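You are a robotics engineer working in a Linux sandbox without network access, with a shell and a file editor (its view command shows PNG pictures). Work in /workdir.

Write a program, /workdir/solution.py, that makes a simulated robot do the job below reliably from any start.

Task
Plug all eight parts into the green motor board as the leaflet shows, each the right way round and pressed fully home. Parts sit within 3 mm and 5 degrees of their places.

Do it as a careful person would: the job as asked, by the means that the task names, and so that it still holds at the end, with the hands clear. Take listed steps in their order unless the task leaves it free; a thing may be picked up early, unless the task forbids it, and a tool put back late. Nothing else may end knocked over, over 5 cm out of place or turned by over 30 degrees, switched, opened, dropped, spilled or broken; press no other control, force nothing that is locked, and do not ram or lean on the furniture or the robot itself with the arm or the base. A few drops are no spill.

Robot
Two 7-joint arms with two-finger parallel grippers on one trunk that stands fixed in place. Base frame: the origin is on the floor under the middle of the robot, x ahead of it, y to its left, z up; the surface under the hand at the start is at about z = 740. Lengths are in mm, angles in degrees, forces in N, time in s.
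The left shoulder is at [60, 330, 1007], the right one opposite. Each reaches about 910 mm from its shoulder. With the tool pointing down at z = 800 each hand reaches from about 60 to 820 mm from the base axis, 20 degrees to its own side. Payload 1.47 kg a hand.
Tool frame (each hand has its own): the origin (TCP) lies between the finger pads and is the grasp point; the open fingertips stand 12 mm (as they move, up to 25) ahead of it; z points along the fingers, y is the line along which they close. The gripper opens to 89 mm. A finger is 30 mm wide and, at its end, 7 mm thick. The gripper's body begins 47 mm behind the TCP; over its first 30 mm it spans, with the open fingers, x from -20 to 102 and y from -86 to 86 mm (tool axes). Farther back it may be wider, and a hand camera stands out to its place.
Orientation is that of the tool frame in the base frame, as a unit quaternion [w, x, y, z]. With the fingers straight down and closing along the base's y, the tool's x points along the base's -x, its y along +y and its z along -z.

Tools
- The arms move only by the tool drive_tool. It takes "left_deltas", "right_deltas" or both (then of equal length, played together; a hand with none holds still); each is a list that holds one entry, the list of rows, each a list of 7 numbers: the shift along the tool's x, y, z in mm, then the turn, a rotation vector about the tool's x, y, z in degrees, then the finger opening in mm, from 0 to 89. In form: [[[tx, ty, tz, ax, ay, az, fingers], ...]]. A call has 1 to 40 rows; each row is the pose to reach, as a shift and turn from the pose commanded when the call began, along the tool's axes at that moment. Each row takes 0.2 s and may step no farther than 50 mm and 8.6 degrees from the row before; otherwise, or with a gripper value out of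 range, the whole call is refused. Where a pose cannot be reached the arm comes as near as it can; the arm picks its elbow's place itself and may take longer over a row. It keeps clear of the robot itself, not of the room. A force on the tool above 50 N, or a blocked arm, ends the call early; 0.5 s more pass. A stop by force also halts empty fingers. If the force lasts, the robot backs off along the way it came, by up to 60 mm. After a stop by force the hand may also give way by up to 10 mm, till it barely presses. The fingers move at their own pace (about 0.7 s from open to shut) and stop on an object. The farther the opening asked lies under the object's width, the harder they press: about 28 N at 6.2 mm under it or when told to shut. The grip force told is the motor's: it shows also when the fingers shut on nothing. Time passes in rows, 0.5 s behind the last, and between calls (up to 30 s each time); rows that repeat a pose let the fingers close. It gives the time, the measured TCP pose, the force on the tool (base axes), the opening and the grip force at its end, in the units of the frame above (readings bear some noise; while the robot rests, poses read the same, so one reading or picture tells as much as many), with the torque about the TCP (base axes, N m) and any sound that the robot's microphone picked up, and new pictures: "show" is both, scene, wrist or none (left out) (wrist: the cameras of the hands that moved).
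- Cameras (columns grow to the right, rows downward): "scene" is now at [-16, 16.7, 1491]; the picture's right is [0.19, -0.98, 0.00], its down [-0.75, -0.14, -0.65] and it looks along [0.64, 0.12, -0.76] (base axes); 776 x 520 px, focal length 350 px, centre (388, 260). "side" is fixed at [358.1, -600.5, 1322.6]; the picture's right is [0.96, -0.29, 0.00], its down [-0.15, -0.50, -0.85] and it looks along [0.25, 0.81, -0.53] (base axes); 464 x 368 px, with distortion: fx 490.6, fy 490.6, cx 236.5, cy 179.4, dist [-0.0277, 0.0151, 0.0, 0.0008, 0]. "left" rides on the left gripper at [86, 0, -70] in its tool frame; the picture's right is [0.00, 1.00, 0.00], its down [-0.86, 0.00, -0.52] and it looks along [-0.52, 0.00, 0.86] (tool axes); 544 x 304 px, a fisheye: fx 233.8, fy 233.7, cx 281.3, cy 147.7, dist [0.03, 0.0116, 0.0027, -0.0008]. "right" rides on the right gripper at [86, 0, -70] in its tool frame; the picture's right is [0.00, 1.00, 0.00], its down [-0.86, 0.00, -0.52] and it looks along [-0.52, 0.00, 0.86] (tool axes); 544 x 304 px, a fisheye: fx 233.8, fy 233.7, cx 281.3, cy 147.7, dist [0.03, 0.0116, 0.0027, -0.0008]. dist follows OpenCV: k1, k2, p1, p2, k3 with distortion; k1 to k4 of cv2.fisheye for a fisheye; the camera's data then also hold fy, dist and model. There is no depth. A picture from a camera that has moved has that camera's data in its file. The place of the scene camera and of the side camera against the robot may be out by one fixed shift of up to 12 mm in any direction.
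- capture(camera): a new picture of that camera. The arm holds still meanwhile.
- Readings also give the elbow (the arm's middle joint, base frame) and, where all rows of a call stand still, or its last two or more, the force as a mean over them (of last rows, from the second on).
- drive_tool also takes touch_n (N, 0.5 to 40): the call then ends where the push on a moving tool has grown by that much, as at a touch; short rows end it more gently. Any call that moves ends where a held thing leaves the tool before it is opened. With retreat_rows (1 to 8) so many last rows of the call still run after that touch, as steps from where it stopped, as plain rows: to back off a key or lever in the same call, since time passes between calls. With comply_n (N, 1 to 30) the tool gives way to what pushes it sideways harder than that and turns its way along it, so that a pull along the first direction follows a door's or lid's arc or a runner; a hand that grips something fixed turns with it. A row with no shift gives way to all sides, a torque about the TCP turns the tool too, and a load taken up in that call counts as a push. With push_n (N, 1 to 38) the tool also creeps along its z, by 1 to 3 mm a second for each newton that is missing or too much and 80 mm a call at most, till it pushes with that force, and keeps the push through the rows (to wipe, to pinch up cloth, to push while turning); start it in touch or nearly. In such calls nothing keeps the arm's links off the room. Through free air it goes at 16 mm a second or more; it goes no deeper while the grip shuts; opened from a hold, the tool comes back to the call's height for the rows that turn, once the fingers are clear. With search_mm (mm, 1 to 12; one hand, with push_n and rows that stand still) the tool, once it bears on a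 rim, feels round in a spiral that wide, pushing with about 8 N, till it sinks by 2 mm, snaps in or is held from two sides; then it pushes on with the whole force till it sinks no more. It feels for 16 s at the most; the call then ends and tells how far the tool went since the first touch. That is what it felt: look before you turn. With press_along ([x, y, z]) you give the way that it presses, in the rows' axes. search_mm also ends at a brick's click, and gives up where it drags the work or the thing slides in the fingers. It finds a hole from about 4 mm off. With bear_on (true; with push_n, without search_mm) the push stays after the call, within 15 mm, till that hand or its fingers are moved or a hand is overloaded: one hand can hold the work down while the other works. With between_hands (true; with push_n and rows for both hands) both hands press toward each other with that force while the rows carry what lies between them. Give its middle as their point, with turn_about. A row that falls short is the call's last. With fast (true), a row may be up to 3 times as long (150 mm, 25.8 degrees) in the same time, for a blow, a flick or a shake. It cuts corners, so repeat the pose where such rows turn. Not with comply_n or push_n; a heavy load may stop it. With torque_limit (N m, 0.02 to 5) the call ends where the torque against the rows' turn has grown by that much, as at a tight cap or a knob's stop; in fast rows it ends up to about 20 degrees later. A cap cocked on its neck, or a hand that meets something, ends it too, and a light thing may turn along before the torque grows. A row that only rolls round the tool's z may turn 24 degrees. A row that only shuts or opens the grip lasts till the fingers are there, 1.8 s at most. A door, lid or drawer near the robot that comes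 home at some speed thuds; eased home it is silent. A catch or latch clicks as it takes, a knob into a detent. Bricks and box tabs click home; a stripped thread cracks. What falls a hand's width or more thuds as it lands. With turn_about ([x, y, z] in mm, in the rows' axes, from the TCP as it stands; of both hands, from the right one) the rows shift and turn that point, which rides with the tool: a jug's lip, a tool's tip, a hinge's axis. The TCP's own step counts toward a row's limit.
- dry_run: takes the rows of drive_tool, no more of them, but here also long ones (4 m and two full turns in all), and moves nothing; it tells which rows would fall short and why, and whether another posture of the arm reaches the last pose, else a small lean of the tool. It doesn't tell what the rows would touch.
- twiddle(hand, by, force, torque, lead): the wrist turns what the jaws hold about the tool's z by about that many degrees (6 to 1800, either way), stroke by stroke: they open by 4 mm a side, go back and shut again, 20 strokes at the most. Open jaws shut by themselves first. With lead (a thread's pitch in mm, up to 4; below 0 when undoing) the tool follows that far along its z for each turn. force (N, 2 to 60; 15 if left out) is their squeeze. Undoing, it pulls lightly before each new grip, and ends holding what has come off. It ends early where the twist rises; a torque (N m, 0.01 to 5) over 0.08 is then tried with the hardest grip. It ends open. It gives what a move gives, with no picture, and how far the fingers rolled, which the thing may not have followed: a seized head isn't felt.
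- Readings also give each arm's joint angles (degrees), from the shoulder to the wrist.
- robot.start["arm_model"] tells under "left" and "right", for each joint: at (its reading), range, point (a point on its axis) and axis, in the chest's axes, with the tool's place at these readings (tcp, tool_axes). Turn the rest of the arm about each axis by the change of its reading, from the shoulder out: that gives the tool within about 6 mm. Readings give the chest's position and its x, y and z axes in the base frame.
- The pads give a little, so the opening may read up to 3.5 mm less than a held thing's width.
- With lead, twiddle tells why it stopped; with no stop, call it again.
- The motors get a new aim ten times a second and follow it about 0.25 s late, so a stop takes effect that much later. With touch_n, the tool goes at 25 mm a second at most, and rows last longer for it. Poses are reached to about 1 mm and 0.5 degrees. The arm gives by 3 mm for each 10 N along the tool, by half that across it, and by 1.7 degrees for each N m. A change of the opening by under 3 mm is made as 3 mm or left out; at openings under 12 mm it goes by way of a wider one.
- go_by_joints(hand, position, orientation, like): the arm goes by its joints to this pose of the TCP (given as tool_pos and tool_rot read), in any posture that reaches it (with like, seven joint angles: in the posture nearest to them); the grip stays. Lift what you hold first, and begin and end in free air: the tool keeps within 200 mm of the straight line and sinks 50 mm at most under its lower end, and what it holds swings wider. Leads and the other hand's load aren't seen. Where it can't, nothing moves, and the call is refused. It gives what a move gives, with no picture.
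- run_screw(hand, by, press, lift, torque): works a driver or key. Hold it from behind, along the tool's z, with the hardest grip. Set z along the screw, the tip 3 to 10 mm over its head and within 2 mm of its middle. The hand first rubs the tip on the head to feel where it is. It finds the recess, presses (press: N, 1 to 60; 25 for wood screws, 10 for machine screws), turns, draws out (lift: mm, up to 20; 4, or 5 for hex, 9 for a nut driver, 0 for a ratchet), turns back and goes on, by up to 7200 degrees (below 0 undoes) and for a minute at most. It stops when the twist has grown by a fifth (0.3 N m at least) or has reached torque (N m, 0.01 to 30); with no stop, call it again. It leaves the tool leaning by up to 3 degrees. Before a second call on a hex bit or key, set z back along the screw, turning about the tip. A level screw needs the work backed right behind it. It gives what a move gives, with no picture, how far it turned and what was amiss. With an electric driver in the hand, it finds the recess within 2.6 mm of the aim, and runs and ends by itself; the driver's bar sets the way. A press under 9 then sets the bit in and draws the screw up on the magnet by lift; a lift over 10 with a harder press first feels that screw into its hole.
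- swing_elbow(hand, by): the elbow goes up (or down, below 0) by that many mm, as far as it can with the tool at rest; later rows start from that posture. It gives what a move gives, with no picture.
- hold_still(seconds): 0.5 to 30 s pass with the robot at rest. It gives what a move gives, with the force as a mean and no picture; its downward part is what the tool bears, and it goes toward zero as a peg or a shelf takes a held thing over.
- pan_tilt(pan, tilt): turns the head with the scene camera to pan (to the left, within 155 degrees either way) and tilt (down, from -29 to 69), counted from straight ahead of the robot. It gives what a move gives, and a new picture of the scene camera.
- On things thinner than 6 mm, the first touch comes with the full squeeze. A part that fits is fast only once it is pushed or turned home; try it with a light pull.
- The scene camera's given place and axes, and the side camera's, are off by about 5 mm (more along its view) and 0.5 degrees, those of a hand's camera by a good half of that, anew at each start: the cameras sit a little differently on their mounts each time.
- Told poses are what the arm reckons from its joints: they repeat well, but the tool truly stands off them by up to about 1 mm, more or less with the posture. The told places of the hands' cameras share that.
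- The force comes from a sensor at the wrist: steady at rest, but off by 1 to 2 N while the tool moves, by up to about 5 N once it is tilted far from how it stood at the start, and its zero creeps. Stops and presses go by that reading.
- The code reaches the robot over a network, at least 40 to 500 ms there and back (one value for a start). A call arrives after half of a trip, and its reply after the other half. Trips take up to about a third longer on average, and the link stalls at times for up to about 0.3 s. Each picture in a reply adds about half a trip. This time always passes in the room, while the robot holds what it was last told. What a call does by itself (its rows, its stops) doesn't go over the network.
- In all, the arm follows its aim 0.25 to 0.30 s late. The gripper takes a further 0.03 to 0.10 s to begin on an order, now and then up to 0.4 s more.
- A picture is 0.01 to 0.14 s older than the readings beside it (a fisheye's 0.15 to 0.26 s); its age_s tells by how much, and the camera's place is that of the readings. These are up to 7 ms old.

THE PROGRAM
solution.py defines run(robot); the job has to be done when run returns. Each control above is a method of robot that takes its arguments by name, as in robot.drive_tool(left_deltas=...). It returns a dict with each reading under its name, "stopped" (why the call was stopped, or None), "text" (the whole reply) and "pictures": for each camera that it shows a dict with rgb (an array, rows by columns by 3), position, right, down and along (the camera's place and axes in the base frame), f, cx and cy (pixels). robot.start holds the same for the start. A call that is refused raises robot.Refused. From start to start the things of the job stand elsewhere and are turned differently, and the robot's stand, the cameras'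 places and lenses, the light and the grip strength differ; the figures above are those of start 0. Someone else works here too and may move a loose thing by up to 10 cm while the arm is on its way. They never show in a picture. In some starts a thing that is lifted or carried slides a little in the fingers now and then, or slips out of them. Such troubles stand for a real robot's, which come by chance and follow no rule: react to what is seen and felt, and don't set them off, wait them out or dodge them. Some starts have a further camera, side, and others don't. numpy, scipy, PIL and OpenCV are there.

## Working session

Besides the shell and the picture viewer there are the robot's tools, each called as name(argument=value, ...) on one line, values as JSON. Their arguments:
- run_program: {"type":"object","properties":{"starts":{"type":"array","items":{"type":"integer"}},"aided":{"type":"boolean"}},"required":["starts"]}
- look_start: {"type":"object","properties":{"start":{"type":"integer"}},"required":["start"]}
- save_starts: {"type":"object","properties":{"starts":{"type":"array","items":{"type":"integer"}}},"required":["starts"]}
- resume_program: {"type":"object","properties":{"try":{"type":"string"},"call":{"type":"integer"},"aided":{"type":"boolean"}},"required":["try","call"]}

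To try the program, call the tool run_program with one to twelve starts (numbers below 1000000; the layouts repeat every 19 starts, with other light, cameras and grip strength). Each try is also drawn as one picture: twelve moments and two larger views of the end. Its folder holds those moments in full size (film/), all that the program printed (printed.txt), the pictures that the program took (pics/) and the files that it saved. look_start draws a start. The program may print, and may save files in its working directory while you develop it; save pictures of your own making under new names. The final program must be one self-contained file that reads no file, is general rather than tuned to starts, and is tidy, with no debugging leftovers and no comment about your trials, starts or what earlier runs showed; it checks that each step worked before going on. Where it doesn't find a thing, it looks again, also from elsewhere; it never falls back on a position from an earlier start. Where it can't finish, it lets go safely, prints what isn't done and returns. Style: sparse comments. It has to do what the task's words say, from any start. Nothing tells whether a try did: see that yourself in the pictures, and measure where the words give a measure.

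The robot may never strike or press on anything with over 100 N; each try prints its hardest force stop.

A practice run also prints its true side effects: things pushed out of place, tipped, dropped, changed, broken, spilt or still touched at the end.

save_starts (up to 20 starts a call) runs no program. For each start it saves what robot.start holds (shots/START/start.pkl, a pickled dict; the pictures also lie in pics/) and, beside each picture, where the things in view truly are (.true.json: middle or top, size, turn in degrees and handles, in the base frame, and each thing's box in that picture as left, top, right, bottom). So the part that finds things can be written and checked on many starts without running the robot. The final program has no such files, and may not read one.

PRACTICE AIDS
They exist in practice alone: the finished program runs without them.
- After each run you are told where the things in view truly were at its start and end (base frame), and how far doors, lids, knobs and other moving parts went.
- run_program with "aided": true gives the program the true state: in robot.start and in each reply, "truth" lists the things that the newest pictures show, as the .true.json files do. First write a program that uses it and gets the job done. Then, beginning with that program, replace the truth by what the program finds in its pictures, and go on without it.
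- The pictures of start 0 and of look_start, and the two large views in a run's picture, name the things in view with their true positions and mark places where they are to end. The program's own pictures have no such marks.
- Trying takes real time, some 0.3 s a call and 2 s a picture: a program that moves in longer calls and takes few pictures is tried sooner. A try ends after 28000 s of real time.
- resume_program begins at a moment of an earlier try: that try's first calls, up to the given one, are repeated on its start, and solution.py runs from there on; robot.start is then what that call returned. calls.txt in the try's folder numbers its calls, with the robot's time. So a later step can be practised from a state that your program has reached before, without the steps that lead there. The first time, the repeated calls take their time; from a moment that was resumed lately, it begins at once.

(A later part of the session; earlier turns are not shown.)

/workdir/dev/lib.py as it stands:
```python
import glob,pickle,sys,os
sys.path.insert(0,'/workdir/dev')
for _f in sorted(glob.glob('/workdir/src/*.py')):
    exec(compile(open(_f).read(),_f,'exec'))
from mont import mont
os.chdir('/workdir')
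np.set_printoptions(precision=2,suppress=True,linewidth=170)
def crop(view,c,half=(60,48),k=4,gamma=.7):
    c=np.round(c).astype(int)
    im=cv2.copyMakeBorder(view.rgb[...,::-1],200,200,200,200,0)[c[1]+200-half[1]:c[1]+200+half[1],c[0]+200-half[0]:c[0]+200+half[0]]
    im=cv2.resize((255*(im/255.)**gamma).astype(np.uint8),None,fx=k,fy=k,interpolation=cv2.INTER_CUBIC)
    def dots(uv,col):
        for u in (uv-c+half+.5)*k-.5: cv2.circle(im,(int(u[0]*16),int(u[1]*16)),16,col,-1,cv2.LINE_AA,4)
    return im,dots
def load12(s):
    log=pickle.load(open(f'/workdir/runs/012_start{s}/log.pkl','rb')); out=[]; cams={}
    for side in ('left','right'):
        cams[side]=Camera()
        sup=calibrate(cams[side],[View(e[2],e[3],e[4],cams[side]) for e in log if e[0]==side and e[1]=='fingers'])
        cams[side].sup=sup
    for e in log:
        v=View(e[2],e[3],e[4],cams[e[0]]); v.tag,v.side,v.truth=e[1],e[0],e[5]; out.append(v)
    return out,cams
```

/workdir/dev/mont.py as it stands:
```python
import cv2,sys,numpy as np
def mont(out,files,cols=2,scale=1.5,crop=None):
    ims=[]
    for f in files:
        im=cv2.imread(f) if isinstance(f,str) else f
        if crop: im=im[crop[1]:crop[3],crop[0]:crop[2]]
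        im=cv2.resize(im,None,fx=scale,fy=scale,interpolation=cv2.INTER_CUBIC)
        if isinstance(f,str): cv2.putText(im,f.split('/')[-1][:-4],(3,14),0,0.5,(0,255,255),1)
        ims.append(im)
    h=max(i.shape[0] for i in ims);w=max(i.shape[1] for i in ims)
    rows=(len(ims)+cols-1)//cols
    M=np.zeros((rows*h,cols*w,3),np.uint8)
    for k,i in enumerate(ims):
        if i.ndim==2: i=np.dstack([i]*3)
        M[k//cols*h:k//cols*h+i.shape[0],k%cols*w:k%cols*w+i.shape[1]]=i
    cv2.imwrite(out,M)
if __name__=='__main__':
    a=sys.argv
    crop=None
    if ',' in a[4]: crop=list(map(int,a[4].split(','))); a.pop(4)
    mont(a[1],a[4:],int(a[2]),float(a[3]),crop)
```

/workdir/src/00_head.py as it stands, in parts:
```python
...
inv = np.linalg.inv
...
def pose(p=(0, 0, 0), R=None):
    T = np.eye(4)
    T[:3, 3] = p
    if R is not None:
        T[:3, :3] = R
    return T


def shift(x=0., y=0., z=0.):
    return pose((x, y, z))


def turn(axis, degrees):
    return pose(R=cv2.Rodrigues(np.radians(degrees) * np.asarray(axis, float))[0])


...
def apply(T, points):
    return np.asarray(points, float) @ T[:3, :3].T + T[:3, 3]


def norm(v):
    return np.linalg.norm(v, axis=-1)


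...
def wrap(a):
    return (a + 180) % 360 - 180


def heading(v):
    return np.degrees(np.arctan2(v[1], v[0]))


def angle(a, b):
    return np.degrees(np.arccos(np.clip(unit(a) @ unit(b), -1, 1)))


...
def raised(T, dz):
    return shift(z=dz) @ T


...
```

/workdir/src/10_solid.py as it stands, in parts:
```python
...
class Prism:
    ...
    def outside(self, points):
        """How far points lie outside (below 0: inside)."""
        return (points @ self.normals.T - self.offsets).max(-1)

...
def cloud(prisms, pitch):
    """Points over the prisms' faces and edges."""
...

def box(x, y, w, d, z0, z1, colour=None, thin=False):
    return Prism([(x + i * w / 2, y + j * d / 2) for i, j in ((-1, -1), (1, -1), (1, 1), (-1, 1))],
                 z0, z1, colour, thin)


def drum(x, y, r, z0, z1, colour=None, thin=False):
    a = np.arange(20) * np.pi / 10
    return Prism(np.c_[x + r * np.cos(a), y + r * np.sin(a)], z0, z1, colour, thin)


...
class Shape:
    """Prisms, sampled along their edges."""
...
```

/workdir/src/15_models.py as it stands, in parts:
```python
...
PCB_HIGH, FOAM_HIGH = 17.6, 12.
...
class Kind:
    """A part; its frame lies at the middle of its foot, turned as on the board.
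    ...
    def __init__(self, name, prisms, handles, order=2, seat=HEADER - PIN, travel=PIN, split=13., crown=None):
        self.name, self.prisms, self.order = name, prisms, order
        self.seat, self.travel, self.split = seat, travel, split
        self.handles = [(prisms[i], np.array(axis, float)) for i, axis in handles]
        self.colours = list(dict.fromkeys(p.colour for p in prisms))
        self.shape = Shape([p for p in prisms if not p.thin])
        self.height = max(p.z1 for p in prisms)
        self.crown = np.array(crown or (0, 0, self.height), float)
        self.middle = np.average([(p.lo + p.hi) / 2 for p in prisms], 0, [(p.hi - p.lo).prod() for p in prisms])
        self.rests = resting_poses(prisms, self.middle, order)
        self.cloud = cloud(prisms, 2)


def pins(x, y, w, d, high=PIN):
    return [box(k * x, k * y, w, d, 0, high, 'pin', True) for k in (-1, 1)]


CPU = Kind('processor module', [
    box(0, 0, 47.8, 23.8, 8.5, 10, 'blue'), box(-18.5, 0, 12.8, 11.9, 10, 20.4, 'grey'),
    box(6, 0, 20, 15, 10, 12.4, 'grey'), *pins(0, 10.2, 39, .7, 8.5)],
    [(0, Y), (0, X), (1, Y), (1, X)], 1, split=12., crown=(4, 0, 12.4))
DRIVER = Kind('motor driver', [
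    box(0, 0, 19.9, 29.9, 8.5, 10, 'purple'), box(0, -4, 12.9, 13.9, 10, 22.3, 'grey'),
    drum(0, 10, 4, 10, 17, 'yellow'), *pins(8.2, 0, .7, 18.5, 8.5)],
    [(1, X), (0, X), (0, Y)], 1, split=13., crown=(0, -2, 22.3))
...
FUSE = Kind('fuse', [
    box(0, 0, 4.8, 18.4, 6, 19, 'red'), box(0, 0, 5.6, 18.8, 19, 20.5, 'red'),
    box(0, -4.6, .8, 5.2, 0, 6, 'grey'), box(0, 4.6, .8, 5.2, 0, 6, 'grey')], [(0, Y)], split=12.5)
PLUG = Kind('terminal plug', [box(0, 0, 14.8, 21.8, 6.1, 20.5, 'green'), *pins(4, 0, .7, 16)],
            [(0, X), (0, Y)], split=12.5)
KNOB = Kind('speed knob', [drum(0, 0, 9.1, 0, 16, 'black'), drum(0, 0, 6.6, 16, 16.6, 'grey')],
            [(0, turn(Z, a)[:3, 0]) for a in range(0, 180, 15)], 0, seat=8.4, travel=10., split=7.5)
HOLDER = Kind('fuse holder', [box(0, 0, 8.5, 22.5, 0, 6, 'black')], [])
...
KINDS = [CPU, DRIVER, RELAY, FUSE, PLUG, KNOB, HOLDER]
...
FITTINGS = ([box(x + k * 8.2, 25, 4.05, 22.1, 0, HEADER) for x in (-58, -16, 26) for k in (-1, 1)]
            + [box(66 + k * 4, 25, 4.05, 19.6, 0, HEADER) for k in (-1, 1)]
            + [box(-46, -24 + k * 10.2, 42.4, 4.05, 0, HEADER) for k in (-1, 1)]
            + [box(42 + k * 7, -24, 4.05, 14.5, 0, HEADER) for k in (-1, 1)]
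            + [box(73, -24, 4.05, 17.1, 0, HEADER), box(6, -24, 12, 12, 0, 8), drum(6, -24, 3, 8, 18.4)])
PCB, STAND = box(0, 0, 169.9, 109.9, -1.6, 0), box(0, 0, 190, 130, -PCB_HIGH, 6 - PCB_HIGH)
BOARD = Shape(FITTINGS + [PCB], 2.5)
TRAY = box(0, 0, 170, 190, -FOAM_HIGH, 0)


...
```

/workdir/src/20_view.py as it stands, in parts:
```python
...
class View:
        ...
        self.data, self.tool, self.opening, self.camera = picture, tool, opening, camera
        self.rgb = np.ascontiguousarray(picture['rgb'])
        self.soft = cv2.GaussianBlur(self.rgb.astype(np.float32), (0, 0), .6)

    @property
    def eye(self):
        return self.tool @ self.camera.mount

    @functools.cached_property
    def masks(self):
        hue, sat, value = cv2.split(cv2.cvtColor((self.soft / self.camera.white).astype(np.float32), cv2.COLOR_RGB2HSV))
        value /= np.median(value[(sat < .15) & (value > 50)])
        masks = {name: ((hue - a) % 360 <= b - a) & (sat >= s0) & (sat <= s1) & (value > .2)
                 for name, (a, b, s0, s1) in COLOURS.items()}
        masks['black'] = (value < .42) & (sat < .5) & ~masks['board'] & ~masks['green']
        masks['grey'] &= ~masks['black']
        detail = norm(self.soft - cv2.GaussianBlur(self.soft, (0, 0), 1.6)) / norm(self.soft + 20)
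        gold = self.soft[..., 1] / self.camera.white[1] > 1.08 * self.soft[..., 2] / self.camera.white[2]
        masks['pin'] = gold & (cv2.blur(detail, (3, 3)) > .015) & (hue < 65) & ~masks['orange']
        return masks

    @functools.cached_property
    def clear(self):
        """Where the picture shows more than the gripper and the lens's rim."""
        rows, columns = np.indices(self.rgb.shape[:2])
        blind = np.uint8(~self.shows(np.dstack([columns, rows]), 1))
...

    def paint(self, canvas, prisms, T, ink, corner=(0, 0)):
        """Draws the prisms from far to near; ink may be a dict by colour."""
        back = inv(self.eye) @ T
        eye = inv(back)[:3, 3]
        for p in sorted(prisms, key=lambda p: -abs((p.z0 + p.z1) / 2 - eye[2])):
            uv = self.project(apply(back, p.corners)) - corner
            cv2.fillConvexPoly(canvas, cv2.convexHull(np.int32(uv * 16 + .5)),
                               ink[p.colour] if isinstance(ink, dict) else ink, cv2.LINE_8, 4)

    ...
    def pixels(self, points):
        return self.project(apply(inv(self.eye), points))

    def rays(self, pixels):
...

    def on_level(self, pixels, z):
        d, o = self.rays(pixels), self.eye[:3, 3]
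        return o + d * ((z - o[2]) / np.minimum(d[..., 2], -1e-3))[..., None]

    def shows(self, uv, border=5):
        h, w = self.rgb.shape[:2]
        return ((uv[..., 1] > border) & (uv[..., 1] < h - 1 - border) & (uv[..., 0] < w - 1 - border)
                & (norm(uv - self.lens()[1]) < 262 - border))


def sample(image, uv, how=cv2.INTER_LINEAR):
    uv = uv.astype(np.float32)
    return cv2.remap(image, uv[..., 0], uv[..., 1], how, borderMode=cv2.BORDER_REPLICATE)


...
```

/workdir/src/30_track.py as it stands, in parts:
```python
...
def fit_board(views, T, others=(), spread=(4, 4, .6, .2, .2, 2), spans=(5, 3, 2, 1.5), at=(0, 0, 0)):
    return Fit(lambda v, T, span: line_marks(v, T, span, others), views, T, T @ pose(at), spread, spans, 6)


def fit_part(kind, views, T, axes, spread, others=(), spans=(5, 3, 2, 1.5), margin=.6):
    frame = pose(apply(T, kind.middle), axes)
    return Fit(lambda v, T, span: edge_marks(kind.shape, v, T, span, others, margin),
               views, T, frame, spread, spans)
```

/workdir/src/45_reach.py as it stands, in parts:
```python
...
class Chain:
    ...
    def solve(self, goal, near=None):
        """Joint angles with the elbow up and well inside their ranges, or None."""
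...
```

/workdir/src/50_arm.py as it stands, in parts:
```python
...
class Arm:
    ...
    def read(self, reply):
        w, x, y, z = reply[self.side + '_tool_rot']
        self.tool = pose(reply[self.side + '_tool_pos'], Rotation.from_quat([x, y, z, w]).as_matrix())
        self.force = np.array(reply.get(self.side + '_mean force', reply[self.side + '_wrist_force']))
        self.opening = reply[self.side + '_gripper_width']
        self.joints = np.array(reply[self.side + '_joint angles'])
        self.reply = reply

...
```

View /workdir/v/a.png

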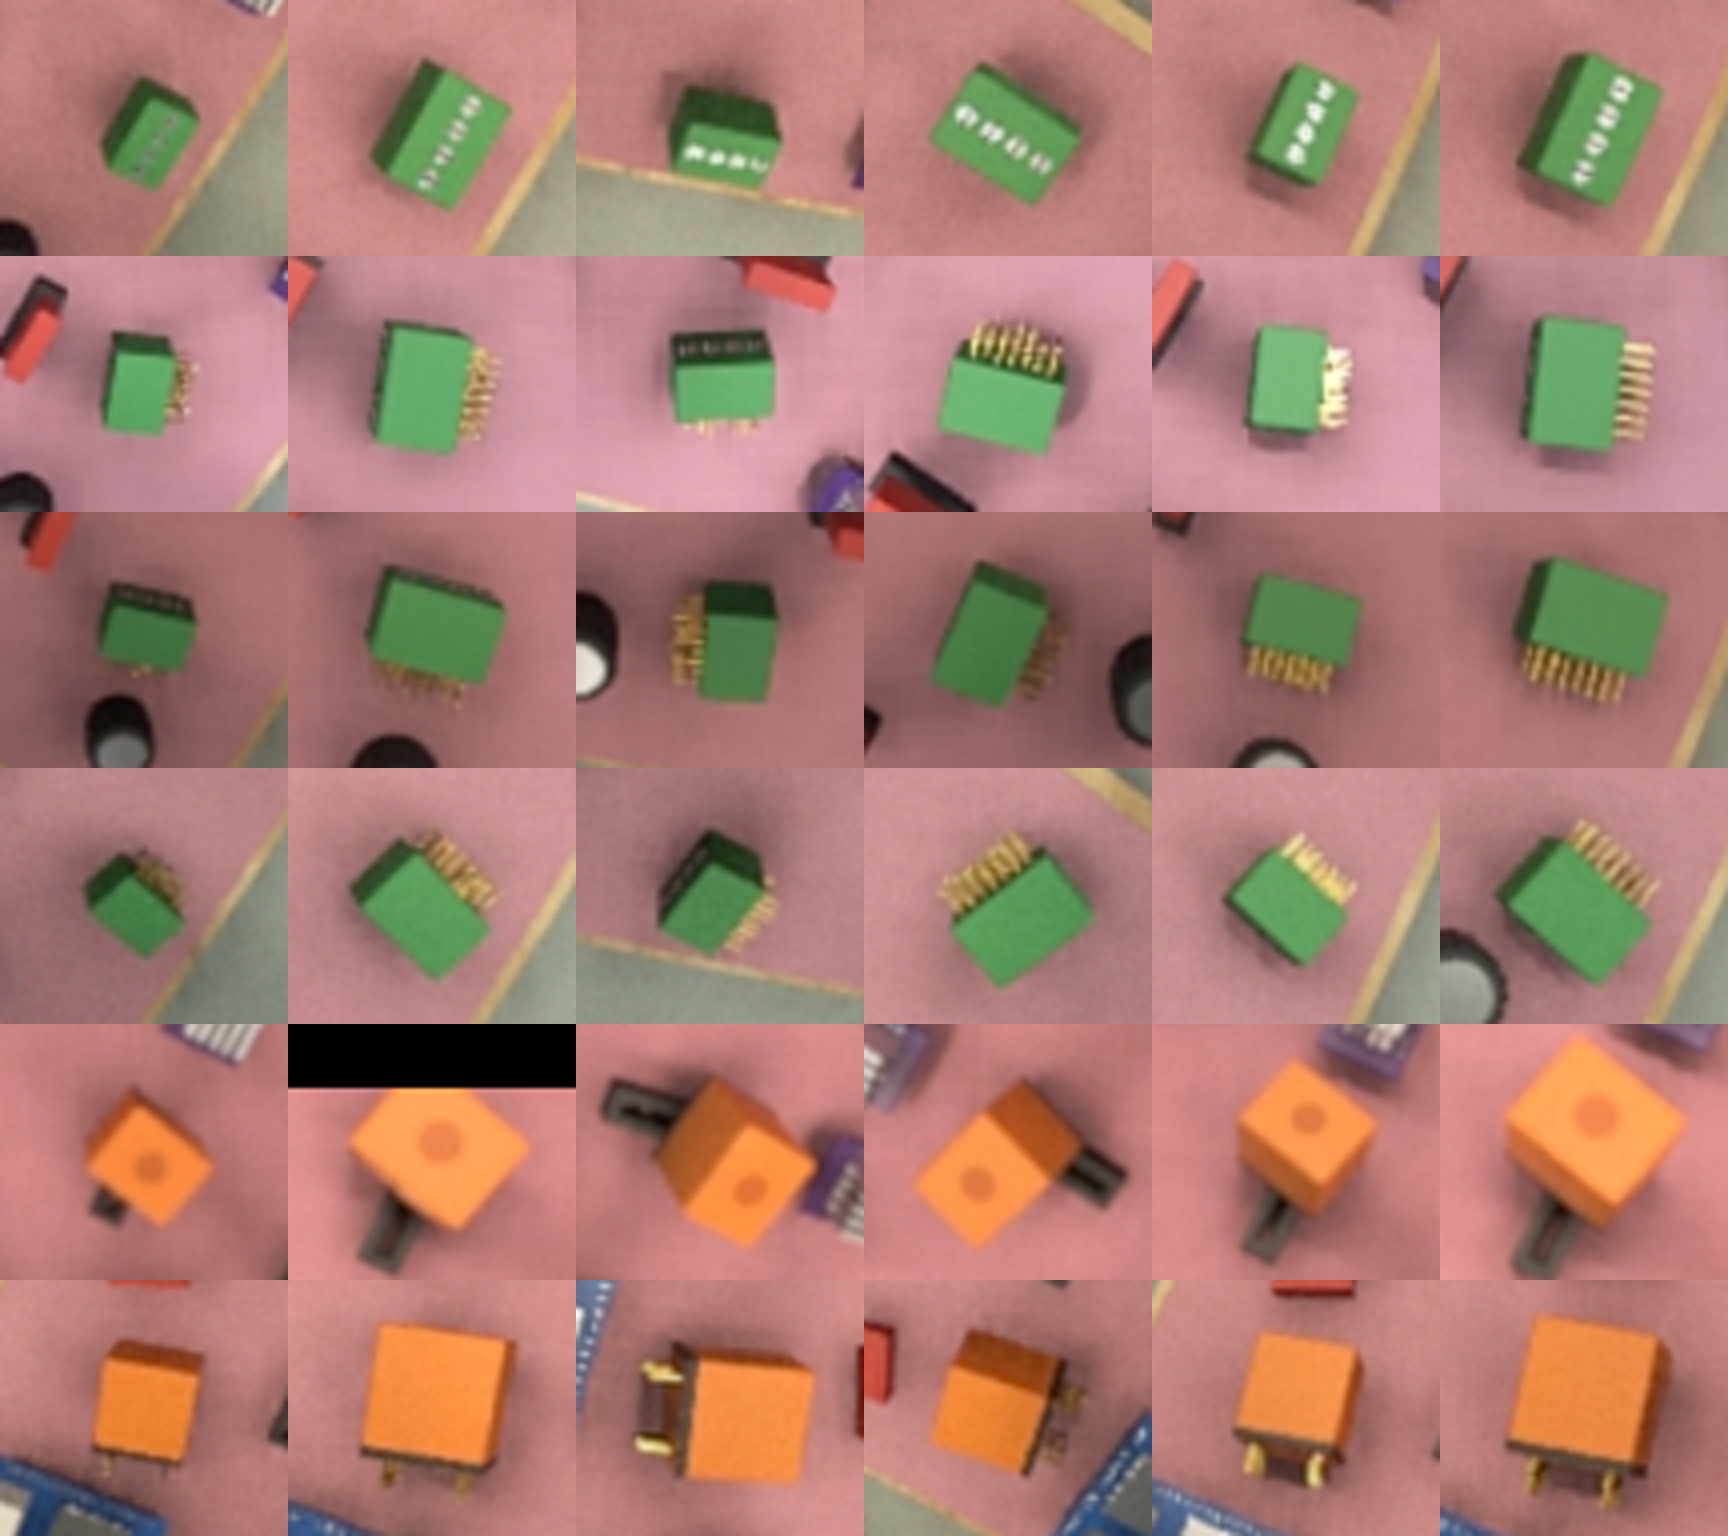

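```bash
cd /workdir; export OMP_NUM_THREADS=1 OPENBLAS_NUM_THREADS=1
python3 - <<'E'
import re
p='src/20_view.py'; s=open(p).read()
s=s.replace("""        masks['black'] = (value < .42) & (sat < .5) & ~masks['board'] & ~masks['green']
        masks['grey'] &= ~masks['black']
""","""        masks['black'] = (value < .62) & (sat < .35) & ~masks['board'] & ~masks['green'] | (value < .22)
        masks['grey'] &= value > .36
""")
s=s.replace("""    def paint(self, canvas, prisms, T, ink, corner=(0, 0)):""","""    @functools.cached_property
    def bearings(self):
        return self.rays(np.dstack(np.indices(self.rgb.shape[:2])[::-1]))

    def on_level(self, z):
        \"\"\"Where each pixel's ray meets that level.\"\"\"
        eye = self.eye[:3, 3]
        return eye + self.bearings * ((z - eye[2]) / np.minimum(self.bearings[..., 2:], -1e-3))

    def paint(self, canvas, prisms, T, ink, corner=(0, 0)):""")
s=s.replace("""    def on_level(self, pixels, z):
        d, o = self.rays(pixels), self.eye[:3, 3]
        return o + d * ((z - o[2]) / np.minimum(d[..., 2], -1e-3))[..., None]

""","")
open(p,'w').write(s)
p='src/15_models.py'; s=open(p).read()
s=s.replace("""PLUG = Kind('terminal plug', [box(0, 0, 14.8, 21.8, 6.1, 20.5, 'green'), *pins(4, 0, .7, 16)],
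""","""PLUG = Kind('terminal plug', [box(0, 0, 14.8, 21.8, 6.1, 20.5, 'green'), *pins(4, 0, .7, 16),
                              box(0, 0, 2.6, 18, 20.4, 20.5, 'grey', True)],
""")
s=s.replace("""def box(x, y, w, d, z0, z1, colour=None""","XX")
s=s.replace("""PCB, STAND = box(0, 0, 169.9, 109.9, -1.6, 0), box(0, 0, 190, 130, -PCB_HIGH, 6 - PCB_HIGH)
BOARD = Shape(FITTINGS + [PCB], 2.5)
TRAY = box(0, 0, 170, 190, -FOAM_HIGH, 0)
""","""PCB, STAND = box(0, 0, 169.9, 109.9, -1.6, 0, 'board'), box(0, 0, 190, 130, -PCB_HIGH, 6 - PCB_HIGH)
TRAY, LIP = box(0, 0, 170, 190, -FOAM_HIGH, 0, 'tray'), box(0, -93, 170, 4, -FOAM_HIGH, 6, 'tray')
""")
open(p,'w').write(s)
p='src/10_solid.py'; s=open(p).read()
s=s.replace("colour=None","colour='black'")
open(p,'w').write(s)
E
cat > src/35_search.py <<'E'


# ---------------------------------------------------------------- finding things

REGION = box(600, 130, 720, 860, 0, 1000)


def find_slab(views, colour, slab, z):
    """The pose of a rectangle of that colour on the level z (but for a half turn), and how much of it shows."""
    cell = 2.
    grid = np.dstack(np.meshgrid(*(np.arange(a, b, cell) for a, b in zip(REGION.lo[:2], REGION.hi[:2])), [z]))
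    hits, seen = np.zeros((2, *grid.shape[:2]), np.float32)
    for v in views:
        uv = v.pixels(grid)
        clear = sample(np.float32(v.clear), uv) * v.shows(uv)
        hits += sample(np.float32(v.masks[colour]), uv) * clear
        seen += clear
    votes = np.float32((hits - .4 * seen) / np.maximum(seen, 1))
    patch = np.dstack([*np.indices((141, 141))[::-1] * cell - 70 * cell, np.full((141, 141), slab.z1 - 1)])
    best = (0, None)
    for yaw in range(-180, 0, 2):
        inside = np.float32(slab.outside(apply(turn(Z, -yaw), patch)) < 0)
        _, score, _, (i, j) = cv2.minMaxLoc(cv2.filter2D(votes, -1, inside / inside.sum(), borderType=0))
        best = max(best, (score / .6, pose(grid[j, i]) @ turn(Z, yaw)), key=lambda b: b[0])
    return best[::-1]


class Thing:
    def __init__(self, kind, T):
        self.kind, self.pose = kind, T

    @property
    def middle(self):
        return apply(self.pose, self.kind.middle)

    @property
    def solid(self):
        return self.kind.prisms, self.pose

    @property
    def tilt(self):
        return angle(self.pose[:3, 2], Z)


class Evidence:
    """For each pixel and colour, how much it speaks for a thing that the scene doesn't account for."""
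    PAD = 120

    def __init__(self, view, slabs, solids):
        self.view, ink = view, {name: i for i, name in enumerate(view.masks)}
        expected = np.full(view.clear.shape, ink['grey'], np.uint8)
        for slab, T in slabs:
            for z in (slab.z0, slab.z1):
                p = apply(inv(T), view.on_level(T[2, 3] + z))
                expected[(np.abs(p[..., :2]) < slab.hi[:2]).all(-1)] = ink[slab.colour]
        for prisms, T in sorted(solids, key=lambda s: -norm(s[1][:3, 3] - view.eye[:3, 3])):
            view.paint(expected, [p for p in prisms if not p.thin], T, ink)
        near = {name: cv2.dilate(np.uint8(expected == i), np.ones((3, 3))) > 0 for name, i in ink.items()}
        self.known = np.any([near[name] & view.masks[name] for name in ink], 0)

    @functools.cache
    def gains(self, kind):
        masks, clear = self.view.masks, self.view.clear
        layers = [(1.3 * masks[c] - .3 - self.known) if c != 'pin' else
                  (.9 * masks[c] - .3) * ~masks[kind.colours[0]] for c in kind.colours]
        layers = np.float32(np.dstack(layers + [0 * clear] * (4 - len(layers))) * clear[..., None])
        return cv2.copyMakeBorder(layers, *[self.PAD] * 4, cv2.BORDER_CONSTANT)

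    def match(self, kind, T, reach=0):
        """The gain and the area (both in mm2) of a thing at T, shifted in the picture by reach at most;
        and the way toward its middle."""
        view, middle = self.view, apply(T, kind.middle)
        uv, scale = view.pixels(middle), norm(middle - view.eye[:3, 3]) / view.data['f']
        half, reach = int(kind.radius / scale * 1.3) + 2, int(reach / scale)
        if not view.shows(uv, -10) or half + reach > self.PAD - 12:
            return 0., 0., view.rays(uv)
        corner = np.int32(uv) - half
        drawn = np.zeros((2 * half, 2 * half, 4), np.float32)
        view.paint(drawn, kind.prisms, T, dict(zip(kind.colours, np.eye(4).tolist())), corner)
        (a, b), (c, d) = corner + self.PAD - reach, corner + self.PAD + 2 * half + reach
        window = self.gains(kind)[b:d, a:c]
        if reach:
            _, gain, _, at = cv2.minMaxLoc(cv2.matchTemplate(window, drawn, cv2.TM_CCORR))
            uv = uv + at - reach
        else:
            gain = np.vdot(window, drawn)
        return gain * scale ** 2, (drawn * (window[reach:, reach:][:2 * half, :2 * half] != 0)).sum() * scale ** 2, \
            view.rays(uv)

    def blobs(self, kind, z):
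        """Points on the level z where the kind's own colour shows unaccounted for."""
        view = self.view
        points = view.on_level(z)
        mask = view.masks[kind.colours[0]] & ~self.known & view.clear & (REGION.outside(points) < 0)
        mask = cv2.morphologyEx(np.uint8(mask), cv2.MORPH_OPEN, np.ones((2, 2)))
        scale = norm(points - view.eye[:3, 3]) / view.data['f']
        weight = cv2.GaussianBlur(np.float32(mask), (0, 0), kind.radius * .45 / scale[120, 280])
        found = []
        while len(found) < 6 and weight.max() > .08:
            at = np.unravel_index(weight.argmax(), weight.shape)
            found.append(points[at])
            weight[norm(points - points[at]) < kind.radius * 1.5 + 4] = 0
        return found


def likeness(kind, evidence, T):
    """The summed gain, and its share of the most that it could be."""
    gain, area = np.sum([e.match(kind, T)[:2] for e in evidence], 0)
    return gain, gain / max(area, 60)


def recognise(kind, evidence, seed, level, others):
    """The best (gain, share, pose) for a thing of this kind near seed; level(point) gives what it lies on."""
    views, tried = [e.view for e in evidence], []
    for rest in kind.rests:
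        upright = abs(rest[2, 2]) > .99
        for yaw in range(0, {0: 1, 1: 360, 2: 180}[kind.order] if upright else 360, 15):
            T = shift(*seed[:2], level(seed)) @ turn(Z, yaw) @ rest
            middle = apply(T, kind.middle)
            A, b, total = np.diag([1e-3, 1e-3, .02]), np.zeros(3), 0
            for e in evidence:
                gain, _, ray = e.match(kind, T, 9)
                across = (np.eye(3) - np.outer(ray, ray)) * (gain > 0)
                A, b, total = A + across, b + across @ (e.view.eye[:3, 3] - middle), total + gain
            T = pose(np.linalg.solve(A, b)) @ T
            tried.append((total + likeness(kind, evidence, T)[0], T, rest))
    tried.sort(key=lambda t: -t[0])
    results = []
    for _, T, rest in [t for t in tried if any(t is u for u in [u for u in tried if u[2] is t[2]][:2])][:5]:
        ground = level(apply(T, kind.middle)) + (rest @ np.r_[kind.middle, 1])[2]
        lying = raised(T, ground - apply(T, kind.middle)[2])
        for start, spread, bonus in ((lying, (4, 4, .3, .2, .2, 10), 1.08), (T, (4, 4, 4, 10, 10, 10), 1)):
            fit = fit_part(kind, views, start, np.eye(3), spread, others, (6, 4, 3, 2, 1.5))
            gain, share = likeness(kind, evidence, fit.pose)
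            results.append((gain * bonus * (1 + fit.support) / 2, share, fit.pose, fit.support, bonus))
    return max(results, key=lambda r: r[0])
E
python3 - <<'E'
p='/workdir/src/15_models.py'; s=open(p).read()
s=s.replace("""        self.cloud = cloud(prisms, 2)
""","""        self.cloud = cloud(prisms, 2)
        self.radius = norm(self.cloud - self.middle).max()
""")
open(p,'w').write(s)
E
cat > dev/t.py <<'E'
from lib import *
import time
for s in (0,6,7,8,13,14,15,16):
    V,c=load12(s)
    tv=[v for v in V if v.tag=='tray']; bv=[v for v in V if v.tag=='board']
    t0=time.time()
    T,sc=find_slab(tv[:1],'tray',TRAY,752); B,sb=find_slab(bv,'board',PCB,757.6)
    tt=[t for t in tv[0].truth if t['name']=='module board'][0]; tb=[t for t in bv[0].truth if t['name']=='motor board'][0]
    print(s,T[:2,3]-tt['centre'][:2],heading(T[:,0])-tt['yaw'],round(sc,2),'|',B[:2,3]-tb['centre'][:2],wrap(heading(B[:,0])-tb['yaw']),round(sb,2),round(time.time()-t0,1))
    for k in (0,180):
        f=fit_board(bv,B@turn(Z,k),spans=(7,5,3,2,1.5)); print('    ',f.count,round(f.support,2),f.pose[:3,3]-[*tb['centre'][:2],757.6],wrap(heading(f.pose[:,0])-tb['yaw']).round(1))
E
python3 dev/t.py
```

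```text
0 [3. 2.] 0.0 0.59 | [ 0. -1.] -1.0 0.39 1.4
     261 0.76 [-0.38 -0.94 -0.4 ] -0.3
     54 0.15 [ 1.26 -0.71  4.75] -179.7
6 [3. 1.] -1.0 0.61 | [-1.  1.] -179.0 0.43 1.4
     44 0.11 [-1.1   2.61  0.29] -177.9
     257 0.68 [ 0.03  0.03 -0.24] 0.4
7 [1. 2.] 0.0 0.58 | [1. 0.] 1.0 0.45 1.3
     258 0.76 [ 0.66  0.38 -0.03] 0.1
     50 0.14 [6.24 0.38 0.65] -178.3
8 [3. 2.] 0.0 0.61 | [0. 0.] -1.0 0.37 1.3
     287 0.78 [ 0.27 -0.71  0.13] -0.2
     53 0.15 [3.21 1.87 3.03] -179.1
13 [2. 1.] -1.0000000000000142 0.58 | [1. 0.] -1.0 0.27 1.3
     239 0.71 [ 1.21 -0.36  1.33] -0.1
     40 0.11 [ 3.28 -0.77  2.11] 178.3
14 [4. 1.] -1.0 0.6 | [-1. -1.] 179.0 0.34 1.3
     61 0.16 [-2.63 -2.46 -5.74] 179.9
     261 0.68 [-0.25  0.55 -0.05] 0.2
15 [2. 2.] -1.0 0.61 | [ 0. -2.] 179.0 0.46 1.3
     79 0.21 [ 5.68 -7.83  1.42] 176.5
     252 0.7 [-0.07 -0.81 -0.4 ] 0.3
16 [3. 2.] 0.0 0.6 | [-2.  1.] 0.0 0.29 1.4
     281 0.79 [-0.17  0.   -0.52] 0.2
     69 0.19 [-0.78  3.92 -0.08] -178.6
```

```bash
cd /workdir; export OMP_NUM_THREADS=1 OPENBLAS_NUM_THREADS=1
cat > dev/t.py <<'E'
from lib import *
import time
ims=[]
for s in map(int,sys.argv[1:]):
    V,c=load12(s)
    tv=[v for v in V if v.tag=='tray']; bv=[v for v in V if v.tag=='board']
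    T,sc=find_slab(tv[:1],'tray',TRAY,752); B,sb=find_slab(bv,'board',PCB,757.6)
    B=max((fit_board(bv,B@turn(Z,k),spans=(7,5,3,2,1.5)) for k in (0,180)),key=lambda f:f.count).pose
    use=[tv[i] for i in (2,3,5)]
    t0=time.time()
    ev=[Evidence(v,[(TRAY,T),(STAND,B),(PCB,B)],[(FITTINGS,B)]) for v in use]
    level=lambda p: 752 if TRAY.outside(apply(inv(T),[*p[:2],750]))<0 else 740
    print('start',s,round(time.time()-t0,1))
    for kind in KINDS:
        for seed in ev[2].blobs(kind,762):
            t0=time.time()
            g,share,P,sup,bonus=recognise(kind,ev,seed,level,[])
            th=[t for v in use for t in v.truth if t['name']==kind.name]
            c=apply(P,(0,0,kind.height/2))
            t=min(th,key=lambda t:norm(c-t['centre'])) if th else None
            print('  %-16s g%5.0f sh%.2f sup%.2f %s'%(kind.name,g,share,sup,'R' if bonus>1 else 'F'),(c-t['centre']).round(1) if t else c,'tilt %.0f/%s yaw %.0f/%s'%(angle(P[:3,2],Z),t and t['tilt'],heading(P[:,0]),t and t['yaw']),round(time.time()-t0,1))
E
python3 dev/t.py 6 7 16
```

```text
start 6 0.3
  processor module g 2220 sh0.64 sup0.78 R [1.3 0.7 0.1] tilt 0/0 yaw -87/-87.0 2.1
  motor driver     g  542 sh0.40 sup0.58 R [-0.2  1.2  2.1] tilt 0/0 yaw -87/-87.0 2.2
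  motor driver     g  786 sh0.49 sup0.72 R [0.8 1.3 1.6] tilt 0/0 yaw -88/-87.0 2.3
  motor driver     g  746 sh0.43 sup0.64 R [2.  0.9 0. ] tilt 0/0 yaw -89/-87.0 2.3
  relay            g 1336 sh0.74 sup0.74 R [1.1 0.8 1.3] tilt 2/4 yaw 79/-100.0 0.9
  fuse             g  589 sh0.60 sup0.75 R [0.2 0.5 0.4] tilt 88/86 yaw -176/3.0 0.7
  terminal plug    g  664 sh0.45 sup0.89 R [0.9 0.3 1.1] tilt 0/0 yaw 93/-87.0 0.8
  speed knob       g -360 sh-0.56 sup0.33 F [29.9 26.3 -4.3] tilt 86/0 yaw -91/-175.0 0.4
  fuse holder      g  -92 sh-0.16 sup0.66 R [591.24 -33.75 755.22] tilt 0/None yaw 92/None 0.2
start 7 0.3
  processor module g 2455 sh0.68 sup0.83 R [ 0.3 -0.9  0.4] tilt 0/0 yaw -91/-90.0 2.0
  motor driver     g  576 sh0.42 sup0.58 R [ 0.1 -0.2 -0.4] tilt 0/0 yaw -90/-90.0 2.2
  motor driver     g  812 sh0.48 sup0.68 R [ 0.5 -0.2 -1.2] tilt 0/0 yaw -91/-90.0 2.3
  motor driver     g  937 sh0.51 sup0.79 R [ 0.8 -0.1 -1.4] tilt 0/0 yaw -90/-90.0 2.3
  relay            g 1167 sh0.70 sup0.62 F [-2.4  3.7 -6.8] tilt 5/90 yaw 46/-134.0 1.0
  fuse             g  480 sh0.56 sup0.82 F [ 0.1  0.2 -1.1] tilt 96/86 yaw -83/-92.0 0.8
  terminal plug    g  789 sh0.51 sup0.97 R [-0.2  0.1 -0.1] tilt 0/0 yaw 90/-90.0 0.8
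  speed knob       g -250 sh-0.40 sup0.26 F [44.7 57.6 -3. ] tilt 90/0 yaw 146/51.0 0.4
  speed knob       g  354 sh0.35 sup0.90 R [-0.1  0.2  0.2] tilt 0/0 yaw 12/51.0 0.4
  speed knob       g   10 sh0.01 sup0.44 R [ 95.3 114.7   1.5] tilt 0/0 yaw 13/51.0 0.4
  speed knob       g  193 sh0.19 sup0.63 F [95.2  2.7  1.8] tilt 7/0 yaw 23/51.0 0.4
  fuse holder      g   84 sh0.12 sup0.99 R [600.07  20.11 754.8 ] tilt 0/None yaw 90/None 0.2
  fuse holder      g  -78 sh-0.16 sup0.38 R [552.45 -39.1  756.95] tilt 0/None yaw 14/None 0.2
  fuse holder      g -150 sh-0.30 sup0.62 F [656.46  76.45 755.47] tilt 3/None yaw 89/None 0.2
  fuse holder      g -189 sh-0.32 sup0.59 F [645.61 -37.23 755.11] tilt 7/None yaw 41/None 0.2
start 16 0.3
  processor module g 2502 sh0.70 sup0.86 R [ 0.2 -0.5  0.5] tilt 0/0 yaw -90/-90.0 2.1
  motor driver     g  658 sh0.46 sup0.59 R [-0.   0.2  0.9] tilt 1/0 yaw -91/-90.0 2.3
  motor driver     g  893 sh0.51 sup0.71 R [ 0.2  0.7 -0.3] tilt 0/0 yaw -90/-90.0 2.3
  motor driver     g  850 sh0.46 sup0.79 R [-0.   0.9  0.5] tilt 1/0 yaw -92/-90.0 2.3
  relay            g 1446 sh0.76 sup0.83 R [ 0.1  0.4 -0.4] tilt 0/0 yaw 91/-90.0 0.9
  fuse             g  558 sh0.56 sup0.74 R [-0.5  0.4  0.1] tilt 89/86 yaw 178/0.0 0.8
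  terminal plug    g  893 sh0.54 sup0.87 R [-0.6  0.7  0.2] tilt 90/90 yaw 32/-11.0 0.8
  speed knob       g -277 sh-0.41 sup0.33 F [40.  40.8 -3. ] tilt 81/0 yaw 151/-136.0 0.4
  speed knob       g -576 sh-0.81 sup0.33 F [0.8 1.8 3.9] tilt 1/0 yaw 8/-136.0 0.3
  fuse holder      g   67 sh0.10 sup0.94 F [600.05 -79.56 754.95] tilt 2/None yaw 91/None 0.2
  fuse holder      g -372 sh-1.00 sup0.20 F [ 562.07 -118.7   747.45] tilt 59/None yaw 22/None 0.2
```

```bash
cd /workdir; export OMP_NUM_THREADS=1 OPENBLAS_NUM_THREADS=1
cat > dev/t2.py <<'E'
from lib import *
ims=[]
for s in (0,6,7,8,13,14,15,16):
    V,c=load12(s)
    tv=[v for v in V if v.tag=='tray']
    for i in (2,3,5):
        v=tv[i]; t=[t for t in v.truth if t['name']=='speed knob']
        if not t: ims+= [np.zeros((144,144,3),np.uint8)]*2; continue
        c=np.int32(v.pixels(np.array(t[0]['centre'])))
        ims.append(crop(v,c,(24,24),3,1)[0])
        m=np.zeros_like(v.rgb); m[v.masks['tray'],0]=255; m[v.masks['grey'],1]=200; m[v.masks['black'],2]=255
        ims.append(cv2.resize(cv2.copyMakeBorder(m,50,50,50,50,0)[c[1]+26:c[1]+74,c[0]+26:c[0]+74],None,fx=3,fy=3,interpolation=0))
mont('v/a.png',ims,12,1)
E
python3 dev/t2.py
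```

```text
(no output)
```

View /workdir/v/a.png

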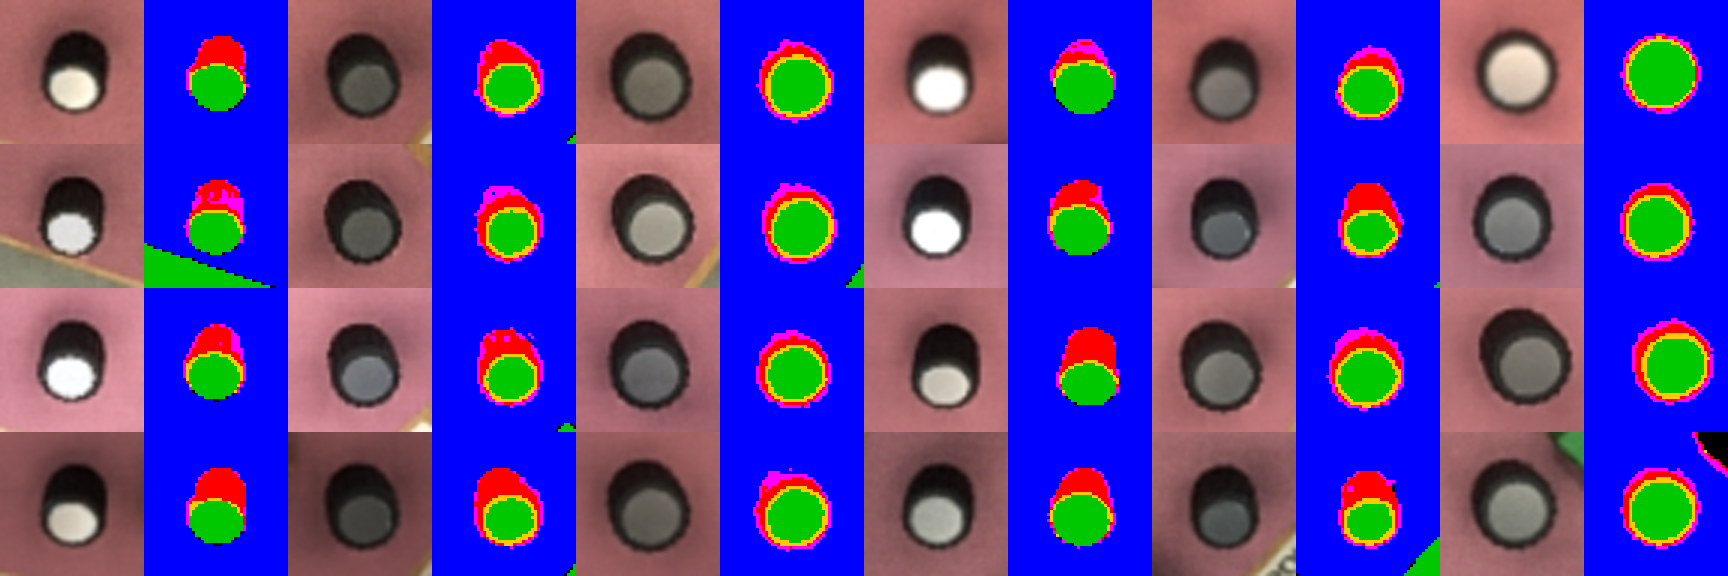

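```bash
cd /workdir; export OMP_NUM_THREADS=1 OPENBLAS_NUM_THREADS=1
python3 - <<'E'
p='src/20_view.py'; s=open(p).read()
s=s.replace("""        masks['grey'] &= value > .36
""","""        masks['grey'] &= value > .3
        masks['tray'] &= (value > .4) | (sat > .35)
        masks['black'] &= ~masks['tray']
""")
open(p,'w').write(s)
p='src/15_models.py'; s=open(p).read()
s=s.replace("drum(0, 0, 6.6, 16, 16.6, 'grey')","drum(0, 0, 6.8, 16, 16.6, 'grey')")
open(p,'w').write(s)
p='src/35_search.py'; s=open(p).read()
a=s.index('def recognise')
s=s[:a]+'''def recognise(kind, evidence, seed, level, others):
    """The likeliest thing of this kind near seed; level(point) gives the height of what it may lie on."""
    tried = []
    for rest in kind.rests:
        guesses = []
        for yaw in range(0, (1, 360, 180)[kind.order] if abs(rest[2, 2]) > .99 else 360, 15):
            T = shift(*seed[:2], level(seed)) @ turn(Z, yaw) @ rest
            A, b, total = np.diag([1e-3, 1e-3, .02]), np.zeros(3), 0
            for e in evidence:
                gain, _, ray = e.match(kind, T, 9)
                across = (np.eye(3) - np.outer(ray, ray)) * (gain > 0)
                A, b, total = A + across, b + across @ (e.view.eye[:3, 3] - apply(T, kind.middle)), total + gain
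            T = pose(np.linalg.solve(A, b)) @ T
            guesses.append((total + likeness(kind, evidence, T)[0], T, apply(rest, kind.middle)[2]))
        tried += sorted(guesses, key=lambda g: -g[0])[:3]
    results = []
    for _, T, high in sorted(tried, key=lambda g: -g[0])[:8]:
        middle = apply(T, kind.middle)
        resting = raised(T, level(middle) + high - middle[2])
        for start, spread, favour in ((resting, (4, 4, .2, .1, .1, 10), 1.08), (T, (4, 4, 4, 10, 10, 10), 1)):
            fit = fit_part(kind, [e.view for e in evidence], start, np.eye(3), spread, others, (6, 4, 3, 2, 1.5))
            gain, share = likeness(kind, evidence, fit.pose)
            sunk = level(middle) - apply(fit.pose, kind.cloud)[:, 2].min()
            merit = gain * favour * (1 + fit.support) * np.interp(sunk, (1.5, 5), (1, .5))
            results.append((merit, Thing(kind, fit.pose, share * (.5 + fit.support))))
    return max(results, key=lambda r: r[0])[1]
'''
s=s.replace("""    def __init__(self, kind, T):
        self.kind, self.pose = kind, T
""","""    def __init__(self, kind, T, trust=1.):
        self.kind, self.pose, self.trust = kind, T, trust
""")
open(p,'w').write(s)
E
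cat > dev/t.py <<'E'
from lib import *
import time
ims=[]
for s in map(int,sys.argv[1:]):
    V,c=load12(s)
    tv=[v for v in V if v.tag=='tray']; bv=[v for v in V if v.tag=='board']
    T,sc=find_slab(tv[:1],'tray',TRAY,752); B,sb=find_slab(bv,'board',PCB,757.6)
    B=max((fit_board(bv,B@turn(Z,k),spans=(7,5,3,2,1.5)) for k in (0,180)),key=lambda f:f.count).pose
    use=[tv[i] for i in (2,3,5)]
    t0=time.time()
    ev=[Evidence(v,[(TRAY,T),(STAND,B),(PCB,B)],[(FITTINGS,B)]) for v in use]
    level=lambda p: 752 if TRAY.outside(apply(inv(T),[*p[:2],750]))<0 else 740
    print('start',s); got=[]
    for kind in KINDS:
        tried=[]
        for seed in [b for e in ev for b in e.blobs(kind,762)]:
            if norm(seed[:2]-T[:2,3])>130 or any(norm(seed-q)<14 for q in tried): continue
            if any(min(p.outside(apply(inv(g.pose),seed)) for p in g.kind.prisms)<3 for g in got if g.kind is not FUSE and kind in (g.kind,KNOB,HOLDER)): continue
            tried.append(seed)
            th=recognise(kind,ev,seed,level,[g.solid for g in got]); P=th.pose
            if th.trust>.25: got.append(th)
            tr=[t for v in use for t in v.truth if t['name']==kind.name]
            c=apply(P,(0,0,kind.height/2))
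            t=min(tr,key=lambda t:norm(c-t['centre'])) if tr else None
            if kind in(CPU,DRIVER) and norm(c-t['centre'])<2.5 and abs(wrap(heading(P[:,0])-t['yaw']))<3 and th.trust>.45: continue
            print('  %-16s %.2f'%(kind.name,th.trust),(c-t['centre']).round(1) if t else c.round(0),'tilt %.0f/%s yaw %.0f/%s'%(angle(P[:3,2],Z),t and t['tilt'],heading(P[:,0]),t and t['yaw']))
    print('  time',round(time.time()-t0))
E
python3 dev/t.py 0 6 7 8 > /tmp/a.txt & python3 dev/t.py 13 14 15 16 > /tmp/b.txt; wait; cat /tmp/a.txt /tmp/b.txt
```

```text
start 0
  motor driver     0.13 [4.  1.  9.6] tilt 119/0 yaw 86/-90.0
  relay            0.85 [-0.4 -0.4 -1.2] tilt 91/90 yaw 103/102.0
  relay            -0.75 [-7.5 31.1  0.6] tilt 8/90 yaw 90/102.0
  fuse             0.77 [-0.6  0.4 -0.7] tilt 88/86 yaw -158/21.0
  terminal plug    0.72 [ 0.1  0.2 -0.4] tilt 0/0 yaw 90/-90.0
  speed knob       -0.42 [51.9 45.2 -0.4] tilt 89/0 yaw 130/-90.0
  speed knob       0.45 [-0.1  0.1 -0.1] tilt 0/0 yaw -8/-90.0
  fuse holder      0.07 [600. -80. 754.] tilt 1/None yaw 90/None
  time 20
start 6
  motor driver     0.43 [0.1 1.2 1.6] tilt 0/0 yaw -87/-87.0
  motor driver     0.13 [ 6.5 -1.6 -1.9] tilt 106/0 yaw 27/-87.0
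  relay            0.89 [1.1 0.7 1.2] tilt 1/4 yaw 78/-100.0
  fuse             0.75 [0.2 0.5 0.5] tilt 88/86 yaw -177/3.0
  terminal plug    0.64 [0.9 0.2 1. ] tilt 0/0 yaw 93/-87.0
  speed knob       -0.48 [27.5 30.1  4.1] tilt 84/0 yaw 147/-175.0
  speed knob       0.38 [0.4 0.5 1.2] tilt 0/0 yaw -5/-175.0
  fuse holder      -0.12 [595. -34. 755.] tilt 0/None yaw 92/None
  time 18
start 7
  relay            0.58 [ 0.5  5.2 -0.8] tilt 90/90 yaw -45/-134.0
  relay            -0.50 [ -9.6  39.2 -17.6] tilt 141/90 yaw 94/-134.0
  fuse             0.64 [-0.1  0.4 -0.3] tilt 88/86 yaw 88/-92.0
  terminal plug    0.77 [-0.2  0.1 -0.1] tilt 0/0 yaw 90/-90.0
  speed knob       -0.37 [44.3 59.5 -6.2] tilt 96/0 yaw 112/51.0
  speed knob       0.49 [-0.1  0.1  0.2] tilt 0/0 yaw 14/51.0
  fuse holder      0.09 [600.  20. 755.] tilt 0/None yaw 90/None
  time 17
start 8
  motor driver     0.13 [ 8.5 -2.9  4.7] tilt 118/0 yaw 75/-90.0
  relay            1.09 [ 0.5  0.5 -1.1] tilt 0/0 yaw 89/-90.0
  relay            -0.10 [ -0.5  28.1 -26.3] tilt 94/0 yaw -128/-90.0
  fuse             0.97 [0.3 0.2 0. ] tilt 0/0 yaw 90/-90.0
  terminal plug    0.82 [ 0.6 -0.4 -0.8] tilt 90/90 yaw -6/-61.0
  speed knob       0.52 [ 0.1  0.2 -0.2] tilt 0/0 yaw 1/-175.0
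  speed knob       -0.61 [49.8 20.5 -4.2] tilt 88/0 yaw 134/-175.0
  fuse holder      -0.69 [599. -31. 750.] tilt 30/None yaw 76/None
  time 19
start 13
  relay            0.18 [0.1 0.1 0.1] tilt 0/0 yaw 85/-95.0
  fuse             0.84 [-0.  -0.5  0.2] tilt 88/86 yaw -161/19.0
  terminal plug    0.80 [ 0.3 -0.2  0.5] tilt 0/0 yaw 85/-95.0
  speed knob       -0.39 [56.3 39.3 -2.9] tilt 96/0 yaw 114/-95.0
  speed knob       0.54 [-0.4  0.4  0.5] tilt 0/0 yaw -2/-95.0
  fuse holder      0.10 [595. -78. 755.] tilt 0/None yaw 85/None
  time 16
start 14
  processor module 1.04 [3.  0.1 2.3] tilt 0/0 yaw -90/-89.0
  motor driver     0.57 [ 3.5 -0.4  1.8] tilt 0/0 yaw -90/-89.0
  motor driver     0.47 [ 3.6 -0.1  2.8] tilt 0/0 yaw -89/-89.0
  motor driver     0.56 [ 3.6 -1.2  1.7] tilt 0/0 yaw -91/-89.0
  relay            1.02 [3.3 0.8 2.2] tilt 0/0 yaw 92/-89.0
  relay            0.00 [  8.1  51.8 -38.1] tilt 93/0 yaw 2/-89.0
  relay            0.28 [ 3.3 -5.8  0.5] tilt 0/0 yaw 87/-89.0
  fuse             0.84 [3.  0.2 2.2] tilt 88/86 yaw -15/164.0
  terminal plug    0.62 [2.5 0.8 2.5] tilt 0/0 yaw 90/-89.0
  terminal plug    -0.03 [  9.1 -20.7 -16.8] tilt 158/0 yaw 95/-89.0
  speed knob       -0.32 [55.8 43.8 -1.5] tilt 98/0 yaw 98/-89.0
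  speed knob       0.47 [2.4 0.1 2.7] tilt 0/0 yaw -16/-89.0
  fuse holder      0.20 [ 597. -185.  757.] tilt 0/None yaw 91/None
  time 20
start 15
  motor driver     0.17 [ 6.1 -3.7  8.4] tilt 122/0 yaw 66/-87.0
  relay            0.90 [ 0.9  0.5 -0.5] tilt 91/90 yaw 87/86.0
  relay            0.11 [  2.2  17.4 -21.8] tilt 87/90 yaw 126/86.0
  fuse             1.15 [-0.2  0.2  0.3] tilt 0/0 yaw 93/-87.0
  terminal plug    0.09 [0.9 1.7 2.4] tilt 90/90 yaw 100/-173.0
  terminal plug    -0.37 [0.3 1.  4.5] tilt 90/90 yaw 99/-171.0
  speed knob       0.51 [ 0.1  0.4 -0.1] tilt 0/0 yaw -0/-87.0
  speed knob       -0.57 [51.4 42.4 -4.4] tilt 94/0 yaw 125/-87.0
  fuse holder      -0.67 [593. -81. 748.] tilt 40/None yaw 65/None
  time 21
start 16
  motor driver     0.14 [ 8.6 -2.1  4.4] tilt 123/0 yaw 74/-90.0
  relay            1.01 [ 0.1  0.4 -0.4] tilt 0/0 yaw 91/-90.0
  relay            -0.02 [  0.1  24.  -19.7] tilt 90/0 yaw -176/-90.0
  relay            0.10 [ 0.2 -8.4 -0.2] tilt 0/0 yaw 92/-90.0
  fuse             0.69 [-0.5  0.4  0.2] tilt 88/86 yaw 179/0.0
  terminal plug    0.77 [-0.6  0.7  0.2] tilt 90/90 yaw 26/-11.0
  speed knob       -0.39 [40.4 41.5 -1.4] tilt 98/0 yaw 107/-136.0
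  speed knob       -0.19 [0.1 0.3 0.6] tilt 0/0 yaw 2/-136.0
  speed knob       -0.57 [1.2 2.7 3. ] tilt 84/0 yaw 91/-136.0
  fuse holder      0.13 [600. -80. 755.] tilt 2/None yaw 91/None
  fuse holder      -0.42 [541. -89. 754.] tilt 21/None yaw 81/None
  fuse holder      -0.61 [ 561. -119.  747.] tilt 52/None yaw 49/None
  time 22
```

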